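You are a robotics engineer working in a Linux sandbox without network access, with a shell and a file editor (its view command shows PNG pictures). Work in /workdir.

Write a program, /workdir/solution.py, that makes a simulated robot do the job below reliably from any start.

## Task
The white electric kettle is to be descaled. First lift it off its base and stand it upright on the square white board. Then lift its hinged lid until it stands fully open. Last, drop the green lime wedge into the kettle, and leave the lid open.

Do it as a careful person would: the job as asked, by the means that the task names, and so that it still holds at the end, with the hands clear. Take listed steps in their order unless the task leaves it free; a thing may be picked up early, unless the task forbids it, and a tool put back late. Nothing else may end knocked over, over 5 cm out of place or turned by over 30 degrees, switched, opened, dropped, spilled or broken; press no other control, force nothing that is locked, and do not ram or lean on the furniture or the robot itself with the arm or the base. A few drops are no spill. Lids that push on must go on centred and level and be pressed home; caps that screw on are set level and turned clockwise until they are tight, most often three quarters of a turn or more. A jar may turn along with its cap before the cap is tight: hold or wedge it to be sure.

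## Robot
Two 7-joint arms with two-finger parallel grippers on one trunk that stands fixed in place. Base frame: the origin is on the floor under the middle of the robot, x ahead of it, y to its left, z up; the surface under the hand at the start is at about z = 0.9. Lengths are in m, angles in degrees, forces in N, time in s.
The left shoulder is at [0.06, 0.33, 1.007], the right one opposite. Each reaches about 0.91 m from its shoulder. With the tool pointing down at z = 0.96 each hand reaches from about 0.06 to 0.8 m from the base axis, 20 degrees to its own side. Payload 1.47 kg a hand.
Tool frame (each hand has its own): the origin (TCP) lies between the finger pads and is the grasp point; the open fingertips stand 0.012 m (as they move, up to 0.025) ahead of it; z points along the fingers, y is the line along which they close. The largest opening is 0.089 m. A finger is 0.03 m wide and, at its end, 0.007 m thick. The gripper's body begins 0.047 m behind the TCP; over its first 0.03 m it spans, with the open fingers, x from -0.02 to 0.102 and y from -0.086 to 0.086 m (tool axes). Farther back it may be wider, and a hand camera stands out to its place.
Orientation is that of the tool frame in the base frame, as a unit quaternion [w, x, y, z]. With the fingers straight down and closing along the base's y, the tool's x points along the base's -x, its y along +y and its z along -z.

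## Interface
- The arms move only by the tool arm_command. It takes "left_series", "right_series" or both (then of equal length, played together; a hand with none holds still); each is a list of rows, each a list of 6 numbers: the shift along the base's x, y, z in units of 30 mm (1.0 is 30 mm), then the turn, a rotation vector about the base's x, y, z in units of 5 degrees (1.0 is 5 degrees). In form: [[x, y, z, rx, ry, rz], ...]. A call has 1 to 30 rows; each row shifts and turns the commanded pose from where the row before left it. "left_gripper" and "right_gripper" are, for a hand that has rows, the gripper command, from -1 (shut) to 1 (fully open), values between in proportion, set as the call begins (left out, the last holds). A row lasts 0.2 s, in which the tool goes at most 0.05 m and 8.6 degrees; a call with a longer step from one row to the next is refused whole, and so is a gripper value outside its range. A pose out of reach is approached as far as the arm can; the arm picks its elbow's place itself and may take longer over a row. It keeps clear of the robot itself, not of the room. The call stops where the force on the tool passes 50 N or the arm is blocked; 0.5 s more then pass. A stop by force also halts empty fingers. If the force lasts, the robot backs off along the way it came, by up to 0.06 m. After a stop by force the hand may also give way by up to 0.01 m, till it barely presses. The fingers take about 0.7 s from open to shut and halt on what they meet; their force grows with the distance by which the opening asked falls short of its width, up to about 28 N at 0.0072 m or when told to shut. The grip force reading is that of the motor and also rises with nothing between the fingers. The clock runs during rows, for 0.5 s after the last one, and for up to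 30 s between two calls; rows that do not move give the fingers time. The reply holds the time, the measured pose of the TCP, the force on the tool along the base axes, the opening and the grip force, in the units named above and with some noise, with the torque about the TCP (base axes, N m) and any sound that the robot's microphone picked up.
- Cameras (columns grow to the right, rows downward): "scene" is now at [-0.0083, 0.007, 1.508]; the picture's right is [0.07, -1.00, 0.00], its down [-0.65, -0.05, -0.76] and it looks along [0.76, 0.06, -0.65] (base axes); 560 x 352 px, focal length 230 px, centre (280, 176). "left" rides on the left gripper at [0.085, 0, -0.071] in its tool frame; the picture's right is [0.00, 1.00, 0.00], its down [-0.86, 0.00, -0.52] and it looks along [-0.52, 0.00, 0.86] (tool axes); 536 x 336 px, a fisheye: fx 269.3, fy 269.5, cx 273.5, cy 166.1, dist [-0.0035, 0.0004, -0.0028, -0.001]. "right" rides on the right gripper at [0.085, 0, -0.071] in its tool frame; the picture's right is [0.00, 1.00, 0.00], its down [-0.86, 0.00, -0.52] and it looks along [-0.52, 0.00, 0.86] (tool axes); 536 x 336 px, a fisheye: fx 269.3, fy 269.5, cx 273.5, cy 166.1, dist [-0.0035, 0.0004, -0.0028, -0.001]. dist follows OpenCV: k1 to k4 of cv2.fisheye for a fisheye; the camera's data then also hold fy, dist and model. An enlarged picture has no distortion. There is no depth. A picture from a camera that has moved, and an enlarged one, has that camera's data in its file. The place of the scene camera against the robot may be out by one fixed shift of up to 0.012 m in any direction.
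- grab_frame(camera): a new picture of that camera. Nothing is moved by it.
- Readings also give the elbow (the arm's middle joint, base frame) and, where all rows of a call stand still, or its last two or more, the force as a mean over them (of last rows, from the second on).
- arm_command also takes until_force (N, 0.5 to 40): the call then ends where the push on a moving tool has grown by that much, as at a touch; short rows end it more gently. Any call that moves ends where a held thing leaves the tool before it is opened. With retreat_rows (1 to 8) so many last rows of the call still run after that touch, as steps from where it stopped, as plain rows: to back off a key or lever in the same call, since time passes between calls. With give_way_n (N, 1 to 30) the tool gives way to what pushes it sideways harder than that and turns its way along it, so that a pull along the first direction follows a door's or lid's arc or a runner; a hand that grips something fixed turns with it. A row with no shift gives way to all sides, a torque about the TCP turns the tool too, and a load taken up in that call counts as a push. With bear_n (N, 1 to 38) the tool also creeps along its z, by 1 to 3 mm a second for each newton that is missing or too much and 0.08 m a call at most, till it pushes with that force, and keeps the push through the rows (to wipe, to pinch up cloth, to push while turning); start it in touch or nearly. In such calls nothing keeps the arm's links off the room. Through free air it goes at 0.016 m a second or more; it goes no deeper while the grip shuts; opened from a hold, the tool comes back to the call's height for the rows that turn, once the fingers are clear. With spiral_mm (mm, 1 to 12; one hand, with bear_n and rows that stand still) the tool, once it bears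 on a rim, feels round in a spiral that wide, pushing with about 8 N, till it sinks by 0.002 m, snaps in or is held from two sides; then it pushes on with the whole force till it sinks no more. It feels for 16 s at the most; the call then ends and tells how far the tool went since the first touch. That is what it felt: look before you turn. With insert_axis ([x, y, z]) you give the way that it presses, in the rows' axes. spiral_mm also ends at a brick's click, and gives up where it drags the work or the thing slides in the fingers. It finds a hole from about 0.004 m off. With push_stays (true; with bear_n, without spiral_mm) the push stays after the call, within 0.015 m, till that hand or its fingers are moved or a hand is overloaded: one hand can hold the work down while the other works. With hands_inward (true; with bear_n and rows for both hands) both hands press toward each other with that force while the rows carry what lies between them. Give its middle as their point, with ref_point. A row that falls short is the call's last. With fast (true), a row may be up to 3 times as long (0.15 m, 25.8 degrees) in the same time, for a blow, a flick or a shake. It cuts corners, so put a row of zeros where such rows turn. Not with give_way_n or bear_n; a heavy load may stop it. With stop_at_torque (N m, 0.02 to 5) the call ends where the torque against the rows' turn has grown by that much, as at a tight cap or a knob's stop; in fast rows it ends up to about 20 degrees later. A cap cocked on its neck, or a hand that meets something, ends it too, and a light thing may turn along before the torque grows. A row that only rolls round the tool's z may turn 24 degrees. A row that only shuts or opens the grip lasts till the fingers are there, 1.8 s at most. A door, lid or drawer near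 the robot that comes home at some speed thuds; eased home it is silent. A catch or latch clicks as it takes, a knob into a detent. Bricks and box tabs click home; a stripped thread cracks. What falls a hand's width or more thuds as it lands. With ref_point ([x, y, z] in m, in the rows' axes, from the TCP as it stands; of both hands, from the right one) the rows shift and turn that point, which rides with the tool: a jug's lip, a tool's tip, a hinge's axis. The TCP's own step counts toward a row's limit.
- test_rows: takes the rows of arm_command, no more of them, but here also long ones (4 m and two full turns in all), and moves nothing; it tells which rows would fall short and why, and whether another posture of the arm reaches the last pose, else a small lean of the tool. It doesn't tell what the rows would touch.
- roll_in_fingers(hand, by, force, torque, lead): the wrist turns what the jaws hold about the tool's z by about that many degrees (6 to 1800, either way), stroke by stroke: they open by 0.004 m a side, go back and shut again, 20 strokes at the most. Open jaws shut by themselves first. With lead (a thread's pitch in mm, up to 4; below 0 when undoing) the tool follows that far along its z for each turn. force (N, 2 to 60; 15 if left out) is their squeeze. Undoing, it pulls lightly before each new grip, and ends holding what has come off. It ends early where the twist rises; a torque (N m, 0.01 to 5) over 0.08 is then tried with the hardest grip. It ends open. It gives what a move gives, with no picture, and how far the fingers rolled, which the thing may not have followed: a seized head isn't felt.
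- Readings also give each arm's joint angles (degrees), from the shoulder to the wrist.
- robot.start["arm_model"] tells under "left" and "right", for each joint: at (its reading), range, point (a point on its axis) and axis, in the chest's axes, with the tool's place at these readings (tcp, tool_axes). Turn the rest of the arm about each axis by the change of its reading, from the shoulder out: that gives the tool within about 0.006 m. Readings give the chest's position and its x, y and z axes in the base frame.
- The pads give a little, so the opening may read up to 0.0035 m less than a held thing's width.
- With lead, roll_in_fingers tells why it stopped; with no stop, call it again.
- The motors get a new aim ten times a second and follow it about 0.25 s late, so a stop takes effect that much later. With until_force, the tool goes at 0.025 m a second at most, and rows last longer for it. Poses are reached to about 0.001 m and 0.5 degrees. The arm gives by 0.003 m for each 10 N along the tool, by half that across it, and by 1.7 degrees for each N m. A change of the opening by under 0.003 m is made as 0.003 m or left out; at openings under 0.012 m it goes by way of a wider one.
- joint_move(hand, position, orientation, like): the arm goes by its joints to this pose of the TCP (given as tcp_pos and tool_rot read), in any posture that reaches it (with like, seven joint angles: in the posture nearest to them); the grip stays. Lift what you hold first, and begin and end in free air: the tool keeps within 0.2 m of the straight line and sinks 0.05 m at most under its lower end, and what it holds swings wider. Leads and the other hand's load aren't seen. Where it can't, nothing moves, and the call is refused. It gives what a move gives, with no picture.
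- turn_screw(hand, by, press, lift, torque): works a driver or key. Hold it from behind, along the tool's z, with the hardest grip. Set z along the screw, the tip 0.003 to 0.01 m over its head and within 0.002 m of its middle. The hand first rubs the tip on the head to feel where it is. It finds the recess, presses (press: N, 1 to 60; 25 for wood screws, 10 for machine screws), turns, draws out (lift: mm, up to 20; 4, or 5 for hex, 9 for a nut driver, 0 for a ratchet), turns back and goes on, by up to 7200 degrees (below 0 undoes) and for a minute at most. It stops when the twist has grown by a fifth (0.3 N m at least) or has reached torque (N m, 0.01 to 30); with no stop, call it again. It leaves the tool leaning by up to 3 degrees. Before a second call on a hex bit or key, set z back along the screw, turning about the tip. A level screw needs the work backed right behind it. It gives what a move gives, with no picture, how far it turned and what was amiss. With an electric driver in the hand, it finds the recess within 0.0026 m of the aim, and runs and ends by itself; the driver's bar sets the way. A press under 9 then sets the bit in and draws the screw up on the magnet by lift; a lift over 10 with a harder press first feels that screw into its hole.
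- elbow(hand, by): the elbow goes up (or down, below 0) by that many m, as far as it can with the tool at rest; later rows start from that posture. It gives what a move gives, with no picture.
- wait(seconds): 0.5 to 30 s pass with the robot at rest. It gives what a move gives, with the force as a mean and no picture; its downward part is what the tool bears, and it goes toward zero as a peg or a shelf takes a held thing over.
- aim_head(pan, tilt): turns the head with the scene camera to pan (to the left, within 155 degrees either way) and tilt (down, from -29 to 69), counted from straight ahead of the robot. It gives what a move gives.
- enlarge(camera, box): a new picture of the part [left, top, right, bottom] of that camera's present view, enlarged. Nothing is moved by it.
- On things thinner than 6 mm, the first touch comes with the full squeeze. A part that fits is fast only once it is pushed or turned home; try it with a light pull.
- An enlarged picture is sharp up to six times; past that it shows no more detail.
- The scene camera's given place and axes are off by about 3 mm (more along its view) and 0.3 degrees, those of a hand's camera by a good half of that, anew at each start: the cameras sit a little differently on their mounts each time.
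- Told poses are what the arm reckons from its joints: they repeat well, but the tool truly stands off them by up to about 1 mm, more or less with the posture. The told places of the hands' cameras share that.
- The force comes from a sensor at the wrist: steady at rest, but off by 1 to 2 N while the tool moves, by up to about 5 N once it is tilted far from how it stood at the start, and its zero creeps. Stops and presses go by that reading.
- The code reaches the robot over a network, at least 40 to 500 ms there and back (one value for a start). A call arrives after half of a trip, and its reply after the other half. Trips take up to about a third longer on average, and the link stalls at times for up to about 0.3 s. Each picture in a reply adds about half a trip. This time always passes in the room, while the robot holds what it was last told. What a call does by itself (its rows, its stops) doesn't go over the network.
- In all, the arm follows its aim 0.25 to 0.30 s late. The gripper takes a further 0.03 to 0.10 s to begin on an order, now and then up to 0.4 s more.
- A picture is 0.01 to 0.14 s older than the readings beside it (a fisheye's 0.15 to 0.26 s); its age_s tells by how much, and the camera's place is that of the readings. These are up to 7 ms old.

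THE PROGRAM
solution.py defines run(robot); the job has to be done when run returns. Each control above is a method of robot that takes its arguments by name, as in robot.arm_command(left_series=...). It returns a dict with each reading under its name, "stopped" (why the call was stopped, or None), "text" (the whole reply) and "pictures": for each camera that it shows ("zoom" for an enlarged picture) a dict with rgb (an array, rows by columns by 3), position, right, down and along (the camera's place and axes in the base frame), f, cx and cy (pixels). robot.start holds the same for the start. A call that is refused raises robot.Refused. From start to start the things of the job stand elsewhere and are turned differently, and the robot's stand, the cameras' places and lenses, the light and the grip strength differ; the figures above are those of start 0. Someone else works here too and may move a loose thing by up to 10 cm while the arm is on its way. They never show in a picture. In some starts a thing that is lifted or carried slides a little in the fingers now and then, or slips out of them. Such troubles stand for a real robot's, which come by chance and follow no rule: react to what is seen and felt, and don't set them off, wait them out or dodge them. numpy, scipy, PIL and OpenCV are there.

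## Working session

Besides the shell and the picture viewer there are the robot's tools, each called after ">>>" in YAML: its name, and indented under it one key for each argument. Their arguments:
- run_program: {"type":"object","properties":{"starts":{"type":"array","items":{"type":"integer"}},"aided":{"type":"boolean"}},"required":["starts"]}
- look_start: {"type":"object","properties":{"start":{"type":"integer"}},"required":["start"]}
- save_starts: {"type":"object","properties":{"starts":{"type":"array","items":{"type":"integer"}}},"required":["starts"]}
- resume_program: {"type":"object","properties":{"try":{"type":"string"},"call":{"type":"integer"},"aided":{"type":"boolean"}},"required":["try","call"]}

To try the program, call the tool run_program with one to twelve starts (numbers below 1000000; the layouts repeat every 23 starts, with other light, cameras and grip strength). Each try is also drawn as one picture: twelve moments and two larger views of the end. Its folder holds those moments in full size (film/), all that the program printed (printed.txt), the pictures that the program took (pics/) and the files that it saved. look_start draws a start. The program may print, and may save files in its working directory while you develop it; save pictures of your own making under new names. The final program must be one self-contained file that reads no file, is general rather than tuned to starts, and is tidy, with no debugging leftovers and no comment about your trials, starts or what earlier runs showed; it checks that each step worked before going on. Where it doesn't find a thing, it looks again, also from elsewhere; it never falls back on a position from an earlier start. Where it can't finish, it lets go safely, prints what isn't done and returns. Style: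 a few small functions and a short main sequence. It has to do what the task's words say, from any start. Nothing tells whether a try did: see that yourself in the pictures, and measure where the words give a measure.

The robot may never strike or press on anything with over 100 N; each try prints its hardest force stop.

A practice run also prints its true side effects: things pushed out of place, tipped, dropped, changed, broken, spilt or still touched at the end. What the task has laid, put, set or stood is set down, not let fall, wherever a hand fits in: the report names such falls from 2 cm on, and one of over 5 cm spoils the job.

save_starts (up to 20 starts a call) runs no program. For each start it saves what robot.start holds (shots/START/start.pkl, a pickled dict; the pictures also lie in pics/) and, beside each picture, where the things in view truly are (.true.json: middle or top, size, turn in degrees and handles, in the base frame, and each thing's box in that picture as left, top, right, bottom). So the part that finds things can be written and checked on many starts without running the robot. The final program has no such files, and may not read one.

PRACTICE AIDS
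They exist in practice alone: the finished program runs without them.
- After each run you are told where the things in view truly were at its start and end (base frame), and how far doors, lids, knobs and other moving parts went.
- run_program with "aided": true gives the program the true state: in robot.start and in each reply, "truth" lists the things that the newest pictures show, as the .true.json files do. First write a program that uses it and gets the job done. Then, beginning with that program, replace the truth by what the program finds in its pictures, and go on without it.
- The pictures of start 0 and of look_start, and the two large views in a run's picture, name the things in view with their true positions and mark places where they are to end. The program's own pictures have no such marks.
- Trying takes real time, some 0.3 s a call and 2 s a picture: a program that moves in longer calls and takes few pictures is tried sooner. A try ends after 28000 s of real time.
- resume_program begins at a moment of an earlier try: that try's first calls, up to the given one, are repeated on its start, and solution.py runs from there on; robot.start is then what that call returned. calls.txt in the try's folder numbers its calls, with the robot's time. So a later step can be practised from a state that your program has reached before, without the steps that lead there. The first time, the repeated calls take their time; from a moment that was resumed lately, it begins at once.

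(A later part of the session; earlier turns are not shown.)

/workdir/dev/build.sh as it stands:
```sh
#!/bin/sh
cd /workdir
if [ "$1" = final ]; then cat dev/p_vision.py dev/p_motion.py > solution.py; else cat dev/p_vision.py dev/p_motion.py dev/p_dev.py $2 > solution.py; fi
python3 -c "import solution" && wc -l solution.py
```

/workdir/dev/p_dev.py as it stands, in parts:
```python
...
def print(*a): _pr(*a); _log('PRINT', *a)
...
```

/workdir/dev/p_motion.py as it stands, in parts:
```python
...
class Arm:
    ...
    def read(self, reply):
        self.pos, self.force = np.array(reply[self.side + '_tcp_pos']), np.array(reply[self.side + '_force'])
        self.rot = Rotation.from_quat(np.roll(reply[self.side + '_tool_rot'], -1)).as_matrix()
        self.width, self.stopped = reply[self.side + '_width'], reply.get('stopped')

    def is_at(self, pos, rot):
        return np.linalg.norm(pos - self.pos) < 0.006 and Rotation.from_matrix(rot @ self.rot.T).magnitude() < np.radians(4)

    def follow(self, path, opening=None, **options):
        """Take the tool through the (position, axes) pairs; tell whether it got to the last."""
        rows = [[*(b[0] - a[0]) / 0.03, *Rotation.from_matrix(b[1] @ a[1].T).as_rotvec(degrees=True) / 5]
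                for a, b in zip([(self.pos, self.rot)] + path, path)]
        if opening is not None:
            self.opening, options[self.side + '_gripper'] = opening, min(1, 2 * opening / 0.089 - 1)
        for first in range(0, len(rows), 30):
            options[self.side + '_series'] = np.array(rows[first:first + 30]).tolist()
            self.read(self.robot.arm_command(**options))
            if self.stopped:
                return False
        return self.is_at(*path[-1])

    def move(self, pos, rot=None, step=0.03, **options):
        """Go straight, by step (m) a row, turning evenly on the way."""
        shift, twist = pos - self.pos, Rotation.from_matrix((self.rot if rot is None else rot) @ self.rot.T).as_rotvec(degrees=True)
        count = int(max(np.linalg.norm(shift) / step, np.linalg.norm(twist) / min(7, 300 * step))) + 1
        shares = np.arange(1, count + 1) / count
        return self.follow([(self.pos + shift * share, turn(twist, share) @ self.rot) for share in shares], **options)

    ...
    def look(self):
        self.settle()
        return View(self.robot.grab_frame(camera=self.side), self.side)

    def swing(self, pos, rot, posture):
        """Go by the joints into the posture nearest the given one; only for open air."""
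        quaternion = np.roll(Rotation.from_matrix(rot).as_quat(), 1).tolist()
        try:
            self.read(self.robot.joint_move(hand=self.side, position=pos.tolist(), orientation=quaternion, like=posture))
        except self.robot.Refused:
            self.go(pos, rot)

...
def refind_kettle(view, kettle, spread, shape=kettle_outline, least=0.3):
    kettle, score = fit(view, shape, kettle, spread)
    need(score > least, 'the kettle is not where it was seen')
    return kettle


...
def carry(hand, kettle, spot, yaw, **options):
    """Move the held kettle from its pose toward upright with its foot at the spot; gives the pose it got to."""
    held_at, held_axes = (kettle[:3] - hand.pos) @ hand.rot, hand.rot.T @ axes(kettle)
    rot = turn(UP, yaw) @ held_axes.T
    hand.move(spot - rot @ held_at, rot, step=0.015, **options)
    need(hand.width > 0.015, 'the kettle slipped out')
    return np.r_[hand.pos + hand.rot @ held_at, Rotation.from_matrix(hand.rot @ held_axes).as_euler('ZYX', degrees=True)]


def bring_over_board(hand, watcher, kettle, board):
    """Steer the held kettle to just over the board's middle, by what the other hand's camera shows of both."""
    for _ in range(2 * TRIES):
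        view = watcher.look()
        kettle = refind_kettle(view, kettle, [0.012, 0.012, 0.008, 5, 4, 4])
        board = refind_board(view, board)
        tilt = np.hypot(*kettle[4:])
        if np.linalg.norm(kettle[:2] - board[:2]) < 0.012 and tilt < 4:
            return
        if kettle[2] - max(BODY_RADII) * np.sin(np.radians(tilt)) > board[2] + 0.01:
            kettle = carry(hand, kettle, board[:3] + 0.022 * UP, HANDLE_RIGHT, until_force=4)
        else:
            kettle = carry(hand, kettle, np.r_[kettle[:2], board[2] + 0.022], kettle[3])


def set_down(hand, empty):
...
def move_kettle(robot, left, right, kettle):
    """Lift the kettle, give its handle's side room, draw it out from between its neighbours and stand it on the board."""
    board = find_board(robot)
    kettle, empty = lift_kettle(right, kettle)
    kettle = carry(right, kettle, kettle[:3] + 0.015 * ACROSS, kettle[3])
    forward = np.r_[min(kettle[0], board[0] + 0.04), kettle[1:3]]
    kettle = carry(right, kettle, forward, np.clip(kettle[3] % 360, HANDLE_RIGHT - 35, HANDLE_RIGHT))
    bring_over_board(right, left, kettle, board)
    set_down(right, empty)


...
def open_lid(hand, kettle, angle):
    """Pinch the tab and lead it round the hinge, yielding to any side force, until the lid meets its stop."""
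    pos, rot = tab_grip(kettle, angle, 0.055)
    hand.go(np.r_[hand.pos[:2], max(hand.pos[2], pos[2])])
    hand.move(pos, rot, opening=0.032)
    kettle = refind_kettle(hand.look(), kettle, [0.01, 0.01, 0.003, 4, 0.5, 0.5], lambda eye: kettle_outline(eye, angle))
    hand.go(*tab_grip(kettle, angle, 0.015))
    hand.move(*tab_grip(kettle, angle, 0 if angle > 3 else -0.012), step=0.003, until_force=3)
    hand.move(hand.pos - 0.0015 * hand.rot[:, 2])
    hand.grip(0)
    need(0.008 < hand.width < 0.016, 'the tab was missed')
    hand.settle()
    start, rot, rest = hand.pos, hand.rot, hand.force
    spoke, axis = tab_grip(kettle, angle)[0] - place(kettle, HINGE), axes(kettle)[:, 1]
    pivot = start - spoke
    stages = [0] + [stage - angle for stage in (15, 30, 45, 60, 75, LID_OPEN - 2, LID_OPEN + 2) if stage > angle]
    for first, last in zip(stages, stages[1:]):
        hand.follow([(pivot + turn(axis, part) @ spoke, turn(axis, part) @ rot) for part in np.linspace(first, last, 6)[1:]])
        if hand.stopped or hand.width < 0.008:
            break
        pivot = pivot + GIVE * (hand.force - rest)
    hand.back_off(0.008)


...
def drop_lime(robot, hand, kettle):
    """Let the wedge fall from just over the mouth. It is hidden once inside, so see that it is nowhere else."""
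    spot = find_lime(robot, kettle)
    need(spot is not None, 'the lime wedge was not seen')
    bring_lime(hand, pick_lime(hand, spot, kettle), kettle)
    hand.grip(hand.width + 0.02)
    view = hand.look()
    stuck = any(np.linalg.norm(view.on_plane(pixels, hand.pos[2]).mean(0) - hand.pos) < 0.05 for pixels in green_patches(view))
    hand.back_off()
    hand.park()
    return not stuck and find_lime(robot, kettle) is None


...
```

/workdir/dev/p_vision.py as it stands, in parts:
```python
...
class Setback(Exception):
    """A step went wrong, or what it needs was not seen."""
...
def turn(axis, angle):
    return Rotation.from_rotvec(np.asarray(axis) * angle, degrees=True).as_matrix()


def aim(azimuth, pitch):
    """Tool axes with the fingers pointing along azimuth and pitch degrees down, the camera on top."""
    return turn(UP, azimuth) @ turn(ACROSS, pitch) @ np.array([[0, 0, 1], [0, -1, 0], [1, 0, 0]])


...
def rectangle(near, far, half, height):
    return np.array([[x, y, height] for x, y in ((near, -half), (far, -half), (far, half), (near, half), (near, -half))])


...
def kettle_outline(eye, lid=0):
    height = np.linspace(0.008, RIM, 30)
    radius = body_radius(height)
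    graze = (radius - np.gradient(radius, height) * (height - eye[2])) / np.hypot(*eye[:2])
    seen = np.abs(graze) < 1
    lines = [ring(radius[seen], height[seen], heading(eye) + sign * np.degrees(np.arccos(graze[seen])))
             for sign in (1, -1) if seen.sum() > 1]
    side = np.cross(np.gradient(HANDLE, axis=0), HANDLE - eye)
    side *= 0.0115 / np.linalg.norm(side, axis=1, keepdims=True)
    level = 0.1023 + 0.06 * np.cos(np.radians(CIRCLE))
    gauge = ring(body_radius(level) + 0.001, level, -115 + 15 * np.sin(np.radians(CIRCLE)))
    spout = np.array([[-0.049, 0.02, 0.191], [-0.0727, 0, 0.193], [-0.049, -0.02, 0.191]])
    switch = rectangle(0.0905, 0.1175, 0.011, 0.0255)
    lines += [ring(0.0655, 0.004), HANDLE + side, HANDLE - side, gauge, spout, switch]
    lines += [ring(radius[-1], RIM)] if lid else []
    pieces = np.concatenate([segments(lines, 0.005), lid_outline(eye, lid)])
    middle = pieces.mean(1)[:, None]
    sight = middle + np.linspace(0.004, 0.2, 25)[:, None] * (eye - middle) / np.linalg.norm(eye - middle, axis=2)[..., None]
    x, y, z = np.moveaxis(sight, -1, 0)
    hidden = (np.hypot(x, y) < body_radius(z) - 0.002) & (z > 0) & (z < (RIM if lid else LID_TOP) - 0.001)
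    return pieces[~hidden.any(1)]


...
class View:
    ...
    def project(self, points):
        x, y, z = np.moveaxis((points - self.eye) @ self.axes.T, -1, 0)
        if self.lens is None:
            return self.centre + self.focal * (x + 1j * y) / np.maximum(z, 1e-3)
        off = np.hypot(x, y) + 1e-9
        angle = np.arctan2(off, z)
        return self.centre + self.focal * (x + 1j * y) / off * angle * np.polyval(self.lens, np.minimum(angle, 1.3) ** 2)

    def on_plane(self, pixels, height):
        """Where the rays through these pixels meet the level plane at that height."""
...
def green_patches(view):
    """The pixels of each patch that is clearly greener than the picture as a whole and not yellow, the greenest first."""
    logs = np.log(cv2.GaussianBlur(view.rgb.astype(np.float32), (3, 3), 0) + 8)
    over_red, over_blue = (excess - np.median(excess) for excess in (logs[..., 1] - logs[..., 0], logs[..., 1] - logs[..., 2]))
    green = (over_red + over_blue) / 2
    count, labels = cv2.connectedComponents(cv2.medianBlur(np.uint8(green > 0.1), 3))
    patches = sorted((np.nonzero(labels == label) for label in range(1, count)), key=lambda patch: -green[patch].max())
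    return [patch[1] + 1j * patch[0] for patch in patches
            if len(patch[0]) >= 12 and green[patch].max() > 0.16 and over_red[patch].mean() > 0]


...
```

```bash
cd /workdir && python3 - <<'E'
def edit(path,pairs):
    s=open(path).read()
    for a,b in pairs:
        assert s.count(a)==1,(s.count(a),a)
        s=s.replace(a,b)
    open(path,'w').write(s)
edit('dev/p_vision.py',[('''def aim(azimuth, pitch):''','''def twist(start, end):
    """The rotation vector, in degrees, from one set of axes to another."""
    return Rotation.from_matrix(end @ start.T).as_rotvec(degrees=True)


def aim(azimuth, pitch):'''),
('''    over_red, over_blue = (excess - np.median(excess) for excess in (logs[..., 1] - logs[..., 0], logs[..., 1] - logs[..., 2]))
''','''    over_red, over_blue = logs[..., 1] - logs[..., 0], logs[..., 1] - logs[..., 2]
    over_red, over_blue = over_red - np.median(over_red), over_blue - np.median(over_blue)
'''),
('''"""The pixels of each patch that is clearly greener than the picture as a whole and not yellow, the greenest first."""''','''"""The pixels of each patch that is clearly greener than the whole picture and not yellow, the greenest first."""'''),
('''    return np.array([[x, y, height] for x, y in ((near, -half), (far, -half), (far, half), (near, half), (near, -half))])
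''','''    corners = (near, -half), (far, -half), (far, half), (near, half), (near, -half)
    return np.array([[x, y, height] for x, y in corners])
'''),
('''    sight = middle + np.linspace(0.004, 0.2, 25)[:, None] * (eye - middle) / np.linalg.norm(eye - middle, axis=2)[..., None]
    x, y, z = np.moveaxis(sight, -1, 0)
''','''    sight = (eye - middle) / np.linalg.norm(eye - middle, axis=2, keepdims=True)
    x, y, z = np.moveaxis(middle + np.linspace(0.004, 0.2, 25)[:, None] * sight, -1, 0)
'''),
('''        return self.centre + self.focal * (x + 1j * y) / off * angle * np.polyval(self.lens, np.minimum(angle, 1.3) ** 2)
''','''        bent = angle * np.polyval(self.lens, np.minimum(angle, 1.3) ** 2)
        return self.centre + self.focal * (x + 1j * y) / off * bent
'''),
])
edit('dev/p_motion.py',[
('''Rotation.from_matrix(rot @ self.rot.T).magnitude() < np.radians(4)''','''np.linalg.norm(twist(self.rot, rot)) < 4'''),
('''        rows = [[*(b[0] - a[0]) / 0.03, *Rotation.from_matrix(b[1] @ a[1].T).as_rotvec(degrees=True) / 5]
                for a, b in zip([(self.pos, self.rot)] + path, path)]
''','''        rows = [[*(b[0] - a[0]) / 0.03, *twist(a[1], b[1]) / 5] for a, b in zip([(self.pos, self.rot)] + path, path)]
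'''),
('''        shift, twist = pos - self.pos, Rotation.from_matrix((self.rot if rot is None else rot) @ self.rot.T).as_rotvec(degrees=True)
        count = int(max(np.linalg.norm(shift) / step, np.linalg.norm(twist) / min(7, 300 * step))) + 1
''','''        shift, spin = pos - self.pos, twist(self.rot, self.rot if rot is None else rot)
        count = int(max(np.linalg.norm(shift) / step, np.linalg.norm(spin) / min(7, 300 * step))) + 1
'''),
('turn(twist, share)','turn(spin, share)'),
('''            kettle = carry(hand, kettle, np.r_[kettle[:2], board[2] + 0.022], kettle[3])
''','''            kettle = carry(hand, kettle, np.r_[kettle[:2], board[2] + 0.022], kettle[3])
    raise Setback('the kettle did not come upright over the board')
'''),
('''    stuck = any(np.linalg.norm(view.on_plane(pixels, hand.pos[2]).mean(0) - hand.pos) < 0.05 for pixels in green_patches(view))
''','''    patches = [view.on_plane(pixels, hand.pos[2]).mean(0) for pixels in green_patches(view)]
    stuck = any(np.linalg.norm(patch - hand.pos) < 0.05 for patch in patches)
'''),
('''    return np.r_[hand.pos + hand.rot @ held_at, Rotation.from_matrix(hand.rot @ held_axes).as_euler('ZYX', degrees=True)]
''','''    angles = Rotation.from_matrix(hand.rot @ held_axes).as_euler('ZYX', degrees=True)
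    return np.r_[hand.pos + hand.rot @ held_at, angles]
'''),
('''    kettle = refind_kettle(hand.look(), kettle, [0.01, 0.01, 0.003, 4, 0.5, 0.5], lambda eye: kettle_outline(eye, angle))
''','''    spread = [0.01, 0.01, 0.003, 4, 0.5, 0.5]
    kettle = refind_kettle(hand.look(), kettle, spread, lambda eye: kettle_outline(eye, angle))
'''),
('''        hand.follow([(pivot + turn(axis, part) @ spoke, turn(axis, part) @ rot) for part in np.linspace(first, last, 6)[1:]])
''','''        arc = [turn(axis, part) for part in np.linspace(first, last, 6)[1:]]
        hand.follow([(pivot + swung @ spoke, swung @ rot) for swung in arc])
'''),
('''"""Lift the kettle, give its handle's side room, draw it out from between its neighbours and stand it on the board."""''','''"""Lift the kettle, give its handle room, draw it out from between its neighbours and stand it on the board."""'''),
('''            self.read(self.robot.joint_move(hand=self.side, position=pos.tolist(), orientation=quaternion, like=posture))
''','''            self.read(self.robot.joint_move(hand=self.side, position=pos.tolist(), orientation=quaternion,
                                            like=posture))
'''),
])
E
sh dev/build.sh final; awk 'length>120{print FNR": "$0}' solution.py; python3 - <<'E'
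import ast,builtins
src=open('/workdir/solution.py').read(); t=ast.parse(src)
defs={n.name for n in ast.walk(t) if isinstance(n,(ast.FunctionDef,ast.ClassDef))}
stores={n.id for n in ast.walk(t) if isinstance(n,ast.Name) and isinstance(n.ctx,ast.Store)}|{a.arg for n in ast.walk(t) if isinstance(n,ast.arguments) for a in n.args+([n.vararg] if n.vararg else [])+([n.kwarg] if n.kwarg else [])}
loads={n.id for n in ast.walk(t) if isinstance(n,ast.Name) and isinstance(n.ctx,ast.Load)}; attrs={n.attr for n in ast.walk(t) if isinstance(n,ast.Attribute)}
print('undefined',loads-defs-stores-set(dir(builtins))); print('unused',(defs|stores)-loads-attrs)
E
sed -n '470,650p' solution.py
```

```text
640 solution.py
undefined {'itertools', 'np', 'Rotation', 'cv2'}
unused {'__init__', '_', 'run'}


def set_down(hand, empty):
    """Lower what is held until the hand bears no more than when empty, and let go."""
    hand.move(hand.pos - 0.05 * UP, step=0.003, until_force=8)
    for _ in range(8):
        hand.settle()
        if hand.force[2] > empty - 3:
            break
        hand.move(hand.pos - 0.002 * UP)
    need(hand.force[2] > empty - 3, 'the board did not take the weight')
    hand.back_off()


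def move_kettle(robot, left, right, kettle):
    """Lift the kettle, give its handle room, draw it out from between its neighbours and stand it on the board."""
    board = find_board(robot)
    kettle, empty = lift_kettle(right, kettle)
    kettle = carry(right, kettle, kettle[:3] + 0.015 * ACROSS, kettle[3])
    forward = np.r_[min(kettle[0], board[0] + 0.04), kettle[1:3]]
    kettle = carry(right, kettle, forward, np.clip(kettle[3] % 360, HANDLE_RIGHT - 35, HANDLE_RIGHT))
    bring_over_board(right, left, kettle, board)
    set_down(right, empty)


# ---------------------------------------------------------------- the lid

def tab_grip(kettle, angle, above=0):
    """Square to the lid as it stands at that angle, the fingers astride its tab."""
    pos = with_lid(np.array([-0.0285, 0, LID_TOP + 0.0315 + above]), angle)
    return place(kettle, pos), axes(kettle) @ turn(ACROSS, angle) @ aim(90, 90)


def open_lid(hand, kettle, angle):
    """Pinch the tab and lead it round the hinge, yielding to any side force, until the lid meets its stop."""
    pos, rot = tab_grip(kettle, angle, 0.055)
    hand.go(np.r_[hand.pos[:2], max(hand.pos[2], pos[2])])
    hand.move(pos, rot, opening=0.032)
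    spread = [0.01, 0.01, 0.003, 4, 0.5, 0.5]
    kettle = refind_kettle(hand.look(), kettle, spread, lambda eye: kettle_outline(eye, angle))
    hand.go(*tab_grip(kettle, angle, 0.015))
    hand.move(*tab_grip(kettle, angle, 0 if angle > 3 else -0.012), step=0.003, until_force=3)
    hand.move(hand.pos - 0.0015 * hand.rot[:, 2])
    hand.grip(0)
    need(0.008 < hand.width < 0.016, 'the tab was missed')
    hand.settle()
    start, rot, rest = hand.pos, hand.rot, hand.force
    spoke, axis = tab_grip(kettle, angle)[0] - place(kettle, HINGE), axes(kettle)[:, 1]
    pivot = start - spoke
    stages = [0] + [stage - angle for stage in (15, 30, 45, 60, 75, LID_OPEN - 2, LID_OPEN + 2) if stage > angle]
    for first, last in zip(stages, stages[1:]):
        arc = [turn(axis, part) for part in np.linspace(first, last, 6)[1:]]
        hand.follow([(pivot + swung @ spoke, swung @ rot) for swung in arc])
        if hand.stopped or hand.width < 0.008:
            break
        pivot = pivot + GIVE * (hand.force - rest)
    hand.back_off(0.008)


# ---------------------------------------------------------------- the lime

def over(spot, kettle, back=0.08, height=0.16):
    """The left hand's pose with its camera looking straight down at the spot, or as nearly so as the kettle allows."""
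    away = spot - kettle[:3]
    spot = spot + max(0, 0.2 - np.linalg.norm(away)) * flat(heading(away))
    azimuth = heading(spot - LEFT_SHOULDER)
    return spot - back * flat(azimuth) + height * UP, aim(azimuth, 60)


def wedge_near(view, spot, reach, kettle):
    found = [wedge for wedge in wedges(view)
             if np.linalg.norm(wedge[0] - spot) < reach and not is_hidden(wedge[0], view.eye, kettle)]
    need(found, 'the lime wedge is not where it was seen')
    return found[0]


def wedge_grip(spot, along, kettle):
    """From above by its two tips. Close to the kettle or far out, slanting, by whichever two sides suit that."""
    out, inward = spot - LEFT_SHOULDER, kettle[:3] - spot
    for cramped, azimuth, pitch in ((np.linalg.norm(inward) < 0.19, heading(inward), 45),
                                    (np.linalg.norm(out) > 0.675, heading(out), 55)):
        if cramped:
            return aim(azimuth + (along - azimuth + 45) % 90 - 45, pitch)
    return aim(heading(out) + (along + 90 - heading(out) + 15) % 180 - 15, 90)


def pick_lime(hand, spot, kettle):
    """Take the wedge and lift it a little. Gives the spot where it lay."""
    need((spot - kettle[:3]) @ flat(kettle[3]) < -0.04, 'the lime wedge lies behind the kettle')
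    hand.swing(np.array([0.46, 0.33, 1.14]), aim(0, 60), [0, -38, 0, 136, 0, 52, 0])
    hand.go(*over(spot, kettle))
    spot, along = wedge_near(hand.look(), spot, 0.15, kettle)
    rot = wedge_grip(spot, along, kettle)
    hand.go(*over(spot, kettle))
    hand.go(spot + 0.02 * UP - 0.048 * rot[:, 2], rot, opening=0.074)
    seen, lies = wedge_near(hand.look(), spot, 0.02, kettle)
    need(abs(flat(lies) @ flat(along)) > 0.96, 'the lime wedge has turned')
    spot = spot + rot[:, 1] * (rot[:, 1] @ (seen - spot))
    hand.go(spot + 0.045 * UP, rot)
    hand.move(spot + 0.008 * UP, step=0.003, until_force=2.5)
    hand.move(hand.pos + 0.004 * UP)
    hand.grip(0)
    hand.go(spot + 0.055 * UP, step=0.015)
    return spot


def mouth_pose(kettle, back):
    """Slanting in from the spout's side, so that the camera clears the lid and looks down into the kettle."""
    rot = turn(UP, kettle[3]) @ aim(0, 42)
    return place(kettle, [-0.016, 0, 0.227]) - back * rot[:, 2], rot


def bring_lime(hand, spot, kettle):
    """Carry the wedge low over the counter, up beside the spout and over the mouth."""
    pos, rot = mouth_pose(kettle, 0.08)
    low, high = ((place(kettle, [-0.15, 0, height]), rot) for height in (0.07, 0.22))
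    for pose in (over(spot, kettle, 0, 0.08), low, high):
        hand.go(*pose, step=0.025)
        need(hand.width > 0.01, 'the lime wedge is not in the fingers')
    try:
        hand.go(pos, rot)
        kettle = refind_kettle(hand.look(), kettle, [0.01, 0.01, 0.002, 4, 0.3, 0.3], mouth_outline, 0.2)
        hand.go(*mouth_pose(kettle, 0), step=0.015)
        need(hand.width > 0.01, 'the lime wedge is not in the fingers')
    except Setback:
        hand.move(*high)
        raise


def drop_lime(robot, hand, kettle):
    """Let the wedge fall from just over the mouth. It is hidden once inside, so see that it is nowhere else."""
    spot = find_lime(robot, kettle)
    need(spot is not None, 'the lime wedge was not seen')
    bring_lime(hand, pick_lime(hand, spot, kettle), kettle)
    hand.grip(hand.width + 0.02)
    view = hand.look()
    patches = [view.on_plane(pixels, hand.pos[2]).mean(0) for pixels in green_patches(view)]
    stuck = any(np.linalg.norm(patch - hand.pos) < 0.05 for patch in patches)
    hand.back_off()
    hand.park()
    return not stuck and find_lime(robot, kettle) is None


# ---------------------------------------------------------------- the job

def run(robot):
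    """Look at how things stand, do the first step that is still open, and look again until none is."""
    left = Arm(robot, 'left', np.array([0.30, 0.32, 1.28]), aim(-65, 18), [-34, -44, -16, 128, 62, 112, -92])
    right = Arm(robot, 'right', np.array([0.35, -0.48, 1.24]), aim(-10, 45), [-25, -40, 0, 130, 0, 50, 0])
    done = {'kettle on the board': False, 'lid fully open': False, 'lime wedge in the kettle': False}
    placed, opened, dropped = done
    for rounds_left in range(2 * TRIES, -1, -1):
        try:
            left.park()
            right.park()
            kettle, lid, done[placed] = find_kettle(robot)
            done[opened] = lid > LID_OPEN - 6
            if all(done.values()) or not rounds_left:
                break
            if not done[placed]:
                move_kettle(robot, left, right, kettle)
            elif not done[opened]:
                open_lid(right, kettle, lid)
            else:
                done[dropped] = drop_lime(robot, left, kettle)
        except (Setback, robot.Refused) as trouble:
            print('Setback:', trouble)
            left.let_go()
            right.let_go()
    missing = [step for step in done if not done[step]]
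    print('Not done: ' + ', '.join(missing) if missing else 'Done.')
```

>>> run_program:
  starts: [100,101,102,103,104,105,106,107,108,109,110,111]

```text
start 100: the program ran to its end; ended at 202 s after 120 calls; force stops 0; side effects: none; picture: runs/019_start100/film.png
truly, at the start (base frame, m): electric kettle middle [0.854, -0.318, 1.017], turned -117.0 degrees; pineapple board middle [0.48, -0.03, 0.906], turned -90.0 degrees; kettle lid middle [0.866, -0.299, 1.116], turned to -0.0 degrees (shut 0.0, open 85.0); lime wedge middle [0.527, 0.187, 0.911], turned -123.0 degrees; urn spigot middle [0.635, 0.007, 1.08], turned to 0.0 degrees (shut 0.0, open 60.0)
truly, at the end (base frame, m): electric kettle middle [0.488, -0.058, 1.011], turned -86.0 degrees; pineapple board middle [0.48, -0.03, 0.906], turned -90.0 degrees; kettle lid middle [0.489, -0.075, 1.16], turned to 84.5 degrees (shut 0.0, open 85.0)
truly, parts that move: kettle lid turns from 0 (shut) to 85 (open) degrees: -0 at the start, -0 to 85 on the way, 84.5 at the end; urn spigot turns from 0 (shut) to 60 (open) degrees: 0 at the start, 0 to 0 on the way, 0 at the end; blender rotor turns from 0 (shut) to 360 (open) degrees: 0 at the start, 0 to 0 on the way, 0 at the end; blender dial turns from 0 (shut) to 90 (open) degrees: 0 at the start, 0 to 0 on the way, 0 at the end; kettle switch turns from 0 (shut) to 14 (open) degrees: 0 at the start, 0 to 0 on the way, 0 at the end; urn switch turns from -12 (shut) to 12 (open) degrees: -12 at the start, -12 to -12 on the way, -12 at the end
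Done.

start 101: the program ran to its end; ended at 214 s after 120 calls; force stops 0; side effects: none; picture: runs/019_start101/film.png
truly, at the start (base frame, m): electric kettle middle [0.804, -0.318, 1.017], turned -117.0 degrees; pineapple board middle [0.405, -0.114, 0.906], turned 5.0 degrees; kettle lid middle [0.816, -0.299, 1.116], turned to -0.0 degrees (shut 0.0, open 85.0); lime wedge middle [0.369, 0.45, 0.911], turned -62.0 degrees; urn spigot middle [0.585, 0.007, 1.08], turned to 0.0 degrees (shut 0.0, open 60.0); urn lid middle [0.715, -0.095, 1.285], turned -128.0 degrees
truly, at the end (base frame, m): electric kettle middle [0.413, -0.143, 1.011], turned -86.0 degrees; pineapple board middle [0.405, -0.114, 0.906], turned 5.0 degrees; kettle lid middle [0.414, -0.159, 1.16], turned to 83.9 degrees (shut 0.0, open 85.0); blender lid middle [0.753, -0.496, 1.267], turned -98.0 degrees; kettle switch middle [0.419, -0.223, 0.934], turned to 0.0 degrees (shut 0.0, open 14.0); blender dial middle [0.671, -0.456, 0.974], turned to 0.0 degrees (shut 0.0, open 90.0); blender jar middle [0.75, -0.52, 1.139], turned -98.0 degrees; blender rotor middle [0.753, -0.496, 1.052], turned to 0.0 degrees (shut 0.0, open 360.0)
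truly, parts that move: kettle lid turns from 0 (shut) to 85 (open) degrees: -0 at the start, -0 to 85 on the way, 83.9 at the end; urn spigot turns from 0 (shut) to 60 (open) degrees: 0 at the start, 0 to 0 on the way, 0 at the end; blender dial turns from 0 (shut) to 90 (open) degrees: 0 at the start, 0 to 0 on the way, 0 at the end; blender rotor turns from 0 (shut) to 360 (open) degrees: 0 at the start, 0 to 0 on the way, 0 at the end; kettle switch turns from 0 (shut) to 14 (open) degrees: 0 at the start, 0 to 0 on the way, 0 at the end; urn switch turns from -12 (shut) to 12 (open) degrees: -12 at the start, -12 to -12 on the way, -12 at the end
Done.

start 102: the program ran to its end; ended at 222 s after 122 calls; force stops 0; side effects: none; picture: runs/019_start102/film.png
truly, at the start (base frame, m): electric kettle middle [0.804, -0.368, 1.017], turned -117.0 degrees; pineapple board middle [0.43, -0.08, 0.906], turned -90.0 degrees; kettle lid middle [0.815, -0.349, 1.116], turned to -0.0 degrees (shut 0.0, open 85.0); lime wedge middle [0.686, 0.272, 0.911], turned 142.0 degrees; urn spigot middle [0.585, -0.044, 1.08], turned to 0.0 degrees (shut 0.0, open 60.0); urn lid middle [0.715, -0.145, 1.285], turned -128.0 degrees
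truly, at the end (base frame, m): electric kettle middle [0.433, -0.113, 1.011], turned -86.0 degrees; pineapple board middle [0.43, -0.08, 0.906], turned -90.0 degrees; kettle lid middle [0.435, -0.129, 1.16], turned to 84.1 degrees (shut 0.0, open 85.0); blender lid middle [0.753, -0.546, 1.267], turned -98.0 degrees; blender dial middle [0.671, -0.507, 0.974], turned to 0.0 degrees (shut 0.0, open 90.0); blender jar middle [0.749, -0.57, 1.139], turned -98.0 degrees; kettle switch middle [0.44, -0.192, 0.934], turned to 0.0 degrees (shut 0.0, open 14.0); blender rotor middle [0.753, -0.546, 1.052], turned to 0.0 degrees (shut 0.0, open 360.0)
truly, parts that move: kettle lid turns from 0 (shut) to 85 (open) degrees: -0 at the start, -0 to 85 on the way, 84.1 at the end; urn spigot turns from 0 (shut) to 60 (open) degrees: 0 at the start, 0 to 0 on the way, 0 at the end; blender dial turns from 0 (shut) to 90 (open) degrees: 0 at the start, 0 to 0 on the way, 0 at the end; blender rotor turns from 0 (shut) to 360 (open) degrees: 0 at the start, 0 to 0 on the way, 0 at the end; kettle switch turns from 0 (shut) to 14 (open) degrees: 0 at the start, 0 to 0 on the way, 0 at the end; urn switch turns from -12 (shut) to 12 (open) degrees: -12 at the start, -12 to -12 on the way, -12 at the end
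Done.

start 103: the program ran to its end; ended at 224 s after 120 calls; force stops 0; side effects: none; picture: runs/019_start103/film.png
truly, at the start (base frame, m): electric kettle middle [0.804, -0.318, 1.017], turned -117.0 degrees; pineapple board middle [0.43, -0.03, 0.906], turned -90.0 degrees; kettle lid middle [0.815, -0.299, 1.116], turned to -0.0 degrees (shut 0.0, open 85.0); lime wedge middle [0.49, 0.423, 0.911], turned 123.0 degrees; urn spigot middle [0.585, 0.006, 1.08], turned to 0.0 degrees (shut 0.0, open 60.0); urn lid middle [0.715, -0.095, 1.285], turned -128.0 degrees
truly, at the end (base frame, m): electric kettle middle [0.431, -0.058, 1.011], turned -85.0 degrees; pineapple board middle [0.43, -0.03, 0.906], turned -90.0 degrees; kettle lid middle [0.432, -0.075, 1.16], turned to 85.0 degrees (shut 0.0, open 85.0); blender lid middle [0.753, -0.496, 1.267], turned -98.0 degrees; blender dial middle [0.671, -0.457, 0.974], turned to 0.0 degrees (shut 0.0, open 90.0); blender jar middle [0.749, -0.52, 1.139], turned -98.0 degrees; blender rotor middle [0.753, -0.496, 1.052], turned to 0.0 degrees (shut 0.0, open 360.0)
truly, parts that move: kettle lid turns from 0 (shut) to 85 (open) degrees: -0 at the start, -0 to 85 on the way, 85 at the end; urn spigot turns from 0 (shut) to 60 (open) degrees: 0 at the start, 0 to 0 on the way, 0 at the end; blender dial turns from 0 (shut) to 90 (open) degrees: 0 at the start, 0 to 0 on the way, 0 at the end; blender rotor turns from 0 (shut) to 360 (open) degrees: 0 at the start, 0 to 0 on the way, 0 at the end; kettle switch turns from 0 (shut) to 14 (open) degrees: 0 at the start, 0 to 0 on the way, 0 at the end; urn switch turns from -12 (shut) to 12 (open) degrees: -12 at the start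, -12 to -12 on the way, -12 at the end
Done.

start 104: the program ran to its end; ended at 209 s after 122 calls; force stops 0; side effects: none; picture: runs/019_start104/film.png
truly, at the start (base frame, m): electric kettle middle [0.804, -0.318, 1.017], turned -117.0 degrees; pineapple board middle [0.43, -0.03, 0.906], turned -90.0 degrees; kettle lid middle [0.815, -0.299, 1.116], turned to -0.0 degrees (shut 0.0, open 85.0); lime wedge middle [0.387, 0.171, 0.911], turned -93.0 degrees; urn spigot middle [0.585, 0.006, 1.08], turned to 0.0 degrees (shut 0.0, open 60.0); urn lid middle [0.715, -0.095, 1.285], turned -128.0 degrees
truly, at the end (base frame, m): electric kettle middle [0.438, -0.06, 1.011], turned -82.0 degrees; pineapple board middle [0.43, -0.03, 0.906], turned -90.0 degrees; kettle lid middle [0.44, -0.077, 1.16], turned to 84.6 degrees (shut 0.0, open 85.0); blender lid middle [0.753, -0.496, 1.267], turned -98.0 degrees; blender dial middle [0.671, -0.457, 0.974], turned to 0.0 degrees (shut 0.0, open 90.0); blender jar middle [0.749, -0.52, 1.139], turned -98.0 degrees; blender rotor middle [0.753, -0.496, 1.052], turned to 0.0 degrees (shut 0.0, open 360.0)
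truly, parts that move: kettle lid turns from 0 (shut) to 85 (open) degrees: -0 at the start, -0 to 85 on the way, 84.6 at the end; urn spigot turns from 0 (shut) to 60 (open) degrees: 0 at the start, 0 to 0 on the way, 0 at the end; blender dial turns from 0 (shut) to 90 (open) degrees: 0 at the start, 0 to 0 on the way, 0 at the end; blender rotor turns from 0 (shut) to 360 (open) degrees: 0 at the start, 0 to 0 on the way, 0 at the end; kettle switch turns from 0 (shut) to 14 (open) degrees: 0 at the start, 0 to 0 on the way, 0 at the end; urn switch turns from -12 (shut) to 12 (open) degrees: -12 at the start, -12 to -12 on the way, -12 at the end
Done.

start 105: the program ran to its end; ended at 215 s after 120 calls; force stops 0; side effects: none; picture: runs/019_start105/film.png
truly, at the start (base frame, m): electric kettle middle [0.804, -0.318, 1.017], turned -117.0 degrees; pineapple board middle [0.43, -0.03, 0.906], turned -90.0 degrees; kettle lid middle [0.815, -0.299, 1.116], turned to -0.0 degrees (shut 0.0, open 85.0); lime wedge middle [0.527, 0.188, 0.911], turned -83.0 degrees; urn spigot middle [0.585, 0.006, 1.08], turned to 0.0 degrees (shut 0.0, open 60.0); urn lid middle [0.715, -0.095, 1.285], turned -128.0 degrees
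truly, at the end (base frame, m): electric kettle middle [0.435, -0.057, 1.011], turned -83.0 degrees; pineapple board middle [0.43, -0.03, 0.906], turned -90.0 degrees; kettle lid middle [0.437, -0.073, 1.16], turned to 84.1 degrees (shut 0.0, open 85.0); blender lid middle [0.753, -0.496, 1.267], turned -98.0 degrees; blender dial middle [0.671, -0.457, 0.974], turned to 0.0 degrees (shut 0.0, open 90.0); blender jar middle [0.749, -0.52, 1.139], turned -98.0 degrees; blender rotor middle [0.753, -0.496, 1.052], turned to 0.0 degrees (shut 0.0, open 360.0)
truly, parts that move: kettle lid turns from 0 (shut) to 85 (open) degrees: -0 at the start, -0 to 85 on the way, 84.1 at the end; urn spigot turns from 0 (shut) to 60 (open) degrees: 0 at the start, 0 to 0 on the way, 0 at the end; blender dial turns from 0 (shut) to 90 (open) degrees: 0 at the start, 0 to 0 on the way, 0 at the end; blender rotor turns from 0 (shut) to 360 (open) degrees: 0 at the start, 0 to 0 on the way, 0 at the end; kettle switch turns from 0 (shut) to 14 (open) degrees: 0 at the start, 0 to 0 on the way, 0 at the end; urn switch turns from -12 (shut) to 12 (open) degrees: -12 at the start, -12 to -12 on the way, -12 at the end
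Done.

start 106: the program ran to its end; ended at 207 s after 120 calls; force stops 0; side effects: none; picture: runs/019_start106/film.png
truly, at the start (base frame, m): electric kettle middle [0.804, -0.318, 1.017], turned -117.0 degrees; pineapple board middle [0.43, -0.03, 0.906], turned -90.0 degrees; kettle lid middle [0.816, -0.299, 1.116], turned to -0.0 degrees (shut 0.0, open 85.0); lime wedge middle [0.515, 0.165, 0.911], turned -41.0 degrees; urn spigot middle [0.585, 0.007, 1.08], turned to 0.0 degrees (shut 0.0, open 60.0); urn lid middle [0.715, -0.095, 1.285], turned -128.0 degrees
truly, at the end (base frame, m): electric kettle middle [0.435, -0.064, 1.011], turned -84.0 degrees; pineapple board middle [0.43, -0.03, 0.906], turned -90.0 degrees; kettle lid middle [0.436, -0.08, 1.16], turned to 84.2 degrees (shut 0.0, open 85.0); blender lid middle [0.753, -0.496, 1.267], turned -98.0 degrees; blender dial middle [0.671, -0.456, 0.974], turned to 0.0 degrees (shut 0.0, open 90.0); blender jar middle [0.75, -0.52, 1.139], turned -98.0 degrees; blender rotor middle [0.753, -0.496, 1.052], turned to 0.0 degrees (shut 0.0, open 360.0)
truly, parts that move: kettle lid turns from 0 (shut) to 85 (open) degrees: -0 at the start, -0 to 85 on the way, 84.2 at the end; urn spigot turns from 0 (shut) to 60 (open) degrees: 0 at the start, 0 to 0 on the way, 0 at the end; blender dial turns from 0 (shut) to 90 (open) degrees: 0 at the start, 0 to 0 on the way, 0 at the end; blender rotor turns from 0 (shut) to 360 (open) degrees: 0 at the start, 0 to 0 on the way, 0 at the end; kettle switch turns from 0 (shut) to 14 (open) degrees: 0 at the start, 0 to 0 on the way, 0 at the end; urn switch turns from -12 (shut) to 12 (open) degrees: -12 at the start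, -12 to -12 on the way, -12 at the end
Done.

start 107: the program ran to its end; ended at 206 s after 120 calls; force stops 0; side effects: none; picture: runs/019_start107/film.png
truly, at the start (base frame, m): electric kettle middle [0.804, -0.318, 1.017], turned -117.0 degrees; pineapple board middle [0.43, -0.03, 0.906], turned -90.0 degrees; kettle lid middle [0.816, -0.299, 1.116], turned to -0.0 degrees (shut 0.0, open 85.0); lime wedge middle [0.539, 0.362, 0.911], turned 28.0 degrees; urn spigot middle [0.585, 0.007, 1.08], turned to 0.0 degrees (shut 0.0, open 60.0); urn lid middle [0.715, -0.095, 1.285], turned -128.0 degrees
truly, at the end (base frame, m): electric kettle middle [0.435, -0.065, 1.011], turned -85.0 degrees; pineapple board middle [0.43, -0.03, 0.906], turned -90.0 degrees; kettle lid middle [0.437, -0.081, 1.16], turned to 84.5 degrees (shut 0.0, open 85.0); blender lid middle [0.753, -0.496, 1.267], turned -98.0 degrees; blender dial middle [0.671, -0.456, 0.974], turned to 0.0 degrees (shut 0.0, open 90.0); blender jar middle [0.75, -0.52, 1.139], turned -98.0 degrees; blender rotor middle [0.753, -0.496, 1.052], turned to 0.0 degrees (shut 0.0, open 360.0)
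truly, parts that move: kettle lid turns from 0 (shut) to 85 (open) degrees: -0 at the start, -0 to 85 on the way, 84.5 at the end; urn spigot turns from 0 (shut) to 60 (open) degrees: 0 at the start, 0 to 0 on the way, 0 at the end; blender dial turns from 0 (shut) to 90 (open) degrees: 0 at the start, 0 to 0 on the way, 0 at the end; blender rotor turns from 0 (shut) to 360 (open) degrees: 0 at the start, 0 to 0 on the way, 0 at the end; kettle switch turns from 0 (shut) to 14 (open) degrees: 0 at the start, 0 to 0 on the way, 0 at the end; urn switch turns from -12 (shut) to 12 (open) degrees: -12 at the start, -12 to -12 on the way, -12 at the end
Done.

start 108: the program ran to its end; ended at 197 s after 120 calls; force stops 0; side effects: none; picture: runs/019_start108/film.png
truly, at the start (base frame, m): electric kettle middle [0.804, -0.368, 1.017], turned -117.0 degrees; pineapple board middle [0.43, -0.08, 0.906], turned -90.0 degrees; kettle lid middle [0.815, -0.349, 1.116], turned to -0.0 degrees (shut 0.0, open 85.0); lime wedge middle [0.675, 0.14, 0.911], turned 4.0 degrees; urn spigot middle [0.585, -0.044, 1.08], turned to 0.0 degrees (shut 0.0, open 60.0); urn lid middle [0.715, -0.145, 1.285], turned -128.0 degrees
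truly, at the end (base frame, m): electric kettle middle [0.432, -0.112, 1.011], turned -85.0 degrees; pineapple board middle [0.43, -0.08, 0.906], turned -90.0 degrees; kettle lid middle [0.433, -0.128, 1.16], turned to 84.3 degrees (shut 0.0, open 85.0); blender lid middle [0.753, -0.546, 1.267], turned -98.0 degrees; blender dial middle [0.671, -0.507, 0.974], turned to 0.0 degrees (shut 0.0, open 90.0); blender jar middle [0.749, -0.57, 1.139], turned -98.0 degrees; kettle switch middle [0.438, -0.191, 0.934], turned to 0.0 degrees (shut 0.0, open 14.0); blender rotor middle [0.753, -0.546, 1.052], turned to 0.0 degrees (shut 0.0, open 360.0)
truly, parts that move: kettle lid turns from 0 (shut) to 85 (open) degrees: -0 at the start, -0 to 85 on the way, 84.3 at the end; urn spigot turns from 0 (shut) to 60 (open) degrees: 0 at the start, 0 to 0 on the way, 0 at the end; blender dial turns from 0 (shut) to 90 (open) degrees: 0 at the start, 0 to 0 on the way, 0 at the end; blender rotor turns from 0 (shut) to 360 (open) degrees: 0 at the start, 0 to 0 on the way, 0 at the end; kettle switch turns from 0 (shut) to 14 (open) degrees: 0 at the start, 0 to 0 on the way, 0 at the end; urn switch turns from -12 (shut) to 12 (open) degrees: -12 at the start, -12 to -12 on the way, -12 at the end
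Done.

start 109: the program ran to its end; ended at 228 s after 120 calls; force stops 0; side effects: none; picture: runs/019_start109/film.png
truly, at the start (base frame, m): electric kettle middle [0.804, -0.318, 1.017], turned -117.0 degrees; pineapple board middle [0.43, -0.03, 0.906], turned -90.0 degrees; kettle lid middle [0.815, -0.299, 1.116], turned to -0.0 degrees (shut 0.0, open 85.0); lime wedge middle [0.716, 0.297, 0.911], turned 138.0 degrees; urn spigot middle [0.585, 0.006, 1.08], turned to 0.0 degrees (shut 0.0, open 60.0); urn lid middle [0.715, -0.095, 1.285], turned -128.0 degrees
truly, at the end (base frame, m): electric kettle middle [0.43, -0.054, 1.011], turned -84.0 degrees; pineapple board middle [0.43, -0.03, 0.906], turned -90.0 degrees; kettle lid middle [0.432, -0.071, 1.16], turned to 84.3 degrees (shut 0.0, open 85.0); blender lid middle [0.753, -0.496, 1.267], turned -98.0 degrees; blender dial middle [0.671, -0.457, 0.974], turned to 0.0 degrees (shut 0.0, open 90.0); blender jar middle [0.749, -0.52, 1.139], turned -98.0 degrees; blender rotor middle [0.753, -0.496, 1.052], turned to 0.0 degrees (shut 0.0, open 360.0)
truly, parts that move: kettle lid turns from 0 (shut) to 85 (open) degrees: -0 at the start, -0 to 85 on the way, 84.3 at the end; urn spigot turns from 0 (shut) to 60 (open) degrees: 0 at the start, 0 to 0 on the way, 0 at the end; blender dial turns from 0 (shut) to 90 (open) degrees: 0 at the start, 0 to 0 on the way, 0 at the end; blender rotor turns from 0 (shut) to 360 (open) degrees: 0 at the start, 0 to 0 on the way, 0 at the end; kettle switch turns from 0 (shut) to 14 (open) degrees: 0 at the start, 0 to 0 on the way, 0 at the end; urn switch turns from -12 (shut) to 12 (open) degrees: -12 at the start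, -12 to -12 on the way, -12 at the end
Done.

start 110: the program ran to its end; ended at 218 s after 120 calls; force stops 0; side effects: none; picture: runs/019_start110/film.png
truly, at the start (base frame, m): electric kettle middle [0.804, -0.318, 1.017], turned -117.0 degrees; pineapple board middle [0.43, -0.03, 0.906], turned -90.0 degrees; kettle lid middle [0.816, -0.299, 1.116], turned to -0.0 degrees (shut 0.0, open 85.0); lime wedge middle [0.463, 0.464, 0.911], turned 65.0 degrees; urn spigot middle [0.585, 0.007, 1.08], turned to 0.0 degrees (shut 0.0, open 60.0); urn lid middle [0.715, -0.095, 1.285], turned -128.0 degrees
truly, at the end (base frame, m): electric kettle middle [0.435, -0.059, 1.011], turned -84.0 degrees; pineapple board middle [0.43, -0.03, 0.906], turned -90.0 degrees; kettle lid middle [0.437, -0.075, 1.16], turned to 84.8 degrees (shut 0.0, open 85.0); blender lid middle [0.753, -0.496, 1.267], turned -98.0 degrees; blender dial middle [0.671, -0.456, 0.974], turned to 0.0 degrees (shut 0.0, open 90.0); blender jar middle [0.75, -0.52, 1.139], turned -98.0 degrees; blender rotor middle [0.753, -0.496, 1.052], turned to 0.0 degrees (shut 0.0, open 360.0)
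truly, parts that move: kettle lid turns from 0 (shut) to 85 (open) degrees: -0 at the start, -0 to 85 on the way, 84.8 at the end; urn spigot turns from 0 (shut) to 60 (open) degrees: 0 at the start, 0 to 0 on the way, 0 at the end; blender dial turns from 0 (shut) to 90 (open) degrees: 0 at the start, 0 to 0 on the way, 0 at the end; blender rotor turns from 0 (shut) to 360 (open) degrees: 0 at the start, 0 to 0 on the way, 0 at the end; kettle switch turns from 0 (shut) to 14 (open) degrees: 0 at the start, 0 to 0 on the way, 0 at the end; urn switch turns from -12 (shut) to 12 (open) degrees: -12 at the start, -12 to -12 on the way, -12 at the end
Done.

start 111: the program ran to its end; ended at 222 s after 120 calls; force stops 0; side effects: none; picture: runs/019_start111/film.png
truly, at the start (base frame, m): electric kettle middle [0.804, -0.418, 1.017], turned -117.0 degrees; pineapple board middle [0.43, -0.13, 0.906], turned -90.0 degrees; kettle lid middle [0.815, -0.399, 1.116], turned to -0.0 degrees (shut 0.0, open 85.0); lime wedge middle [0.382, 0.11, 0.911], turned -162.0 degrees; urn spigot middle [0.585, -0.094, 1.08], turned to 0.0 degrees (shut 0.0, open 60.0); urn lid middle [0.715, -0.195, 1.285], turned -128.0 degrees
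truly, at the end (base frame, m): electric kettle middle [0.433, -0.159, 1.011], turned -85.0 degrees; pineapple board middle [0.43, -0.13, 0.906], turned -90.0 degrees; kettle lid middle [0.435, -0.176, 1.16], turned to 84.4 degrees (shut 0.0, open 85.0); kettle switch middle [0.44, -0.239, 0.934], turned to 0.0 degrees (shut 0.0, open 14.0); blender lid middle [0.753, -0.596, 1.267], turned -98.0 degrees; blender dial middle [0.671, -0.557, 0.974], turned to 0.0 degrees (shut 0.0, open 90.0); blender jar middle [0.749, -0.62, 1.139], turned -98.0 degrees
truly, parts that move: kettle lid turns from 0 (shut) to 85 (open) degrees: -0 at the start, -0 to 85 on the way, 84.4 at the end; urn spigot turns from 0 (shut) to 60 (open) degrees: 0 at the start, 0 to 0 on the way, 0 at the end; blender dial turns from 0 (shut) to 90 (open) degrees: 0 at the start, 0 to 0 on the way, 0 at the end; blender rotor turns from 0 (shut) to 360 (open) degrees: 0 at the start, 0 to 0 on the way, 0 at the end; kettle switch turns from 0 (shut) to 14 (open) degrees: 0 at the start, 0 to 0 on the way, 0 at the end; urn switch turns from -12 (shut) to 12 (open) degrees: -12 at the start, -12 to -12 on the way, -12 at the end
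Done.
```

```bash
cd /workdir; ls runs/019_start100 runs/019_start100/pics | tr '\n' ' '; echo; tail -22 runs/019_start100/calls.txt | cut -c1-160
```

```text
runs/019_start100: calls.txt film film.png pics printed.txt solution.py  runs/019_start100/pics: 000_left.json 000_left.png 000_right.json 000_right.png 000_scene.json 000_scene.png 011_scene.json 011_scene.png 012_zoom.json 012_zoom.png 016_scene.json 016_scene.png 019_right.json 019_right.png 023_right.json 023_right.png 027_right.json 027_right.png 037_left.json 037_left.png 041_left.json 041_left.png 056_scene.json 056_scene.png 057_zoom.json 057_zoom.png 063_right.json 063_right.png 088_scene.json 088_scene.png 089_zoom.json 089_zoom.png 093_scene.json 093_scene.png 097_left.json 097_left.png 102_left.json 102_left.png 115_left.json 115_left.png 119_left.json 119_left.png 127_scene.json 127_scene.png 130_scene.json 130_scene.png 133_scene.json 133_scene.png 136_left.json 136_left.png 139_right.json 139_right.png 142_scene.json 142_scene.png 143_zoom.json 143_zoom.png 
99 178.3 s arm_command
100 180.5 s joint_move
101 182.3 s arm_command
102 183.4 s aim_head
103 184.5 s wait
104 184.6 s grab_frame
105 186.0 s aim_head
106 187.1 s wait
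107 187.2 s grab_frame
108 188.9 s aim_head
109 190.0 s wait
110 190.0 s grab_frame
111 191.5 s aim_head
112 192.5 s wait
113 192.6 s grab_frame
114 193.8 s aim_head
115 194.8 s wait
116 194.9 s grab_frame
117 196.0 s aim_head
118 197.1 s wait
119 197.2 s grab_frame
120 202.1 s enlarge
```

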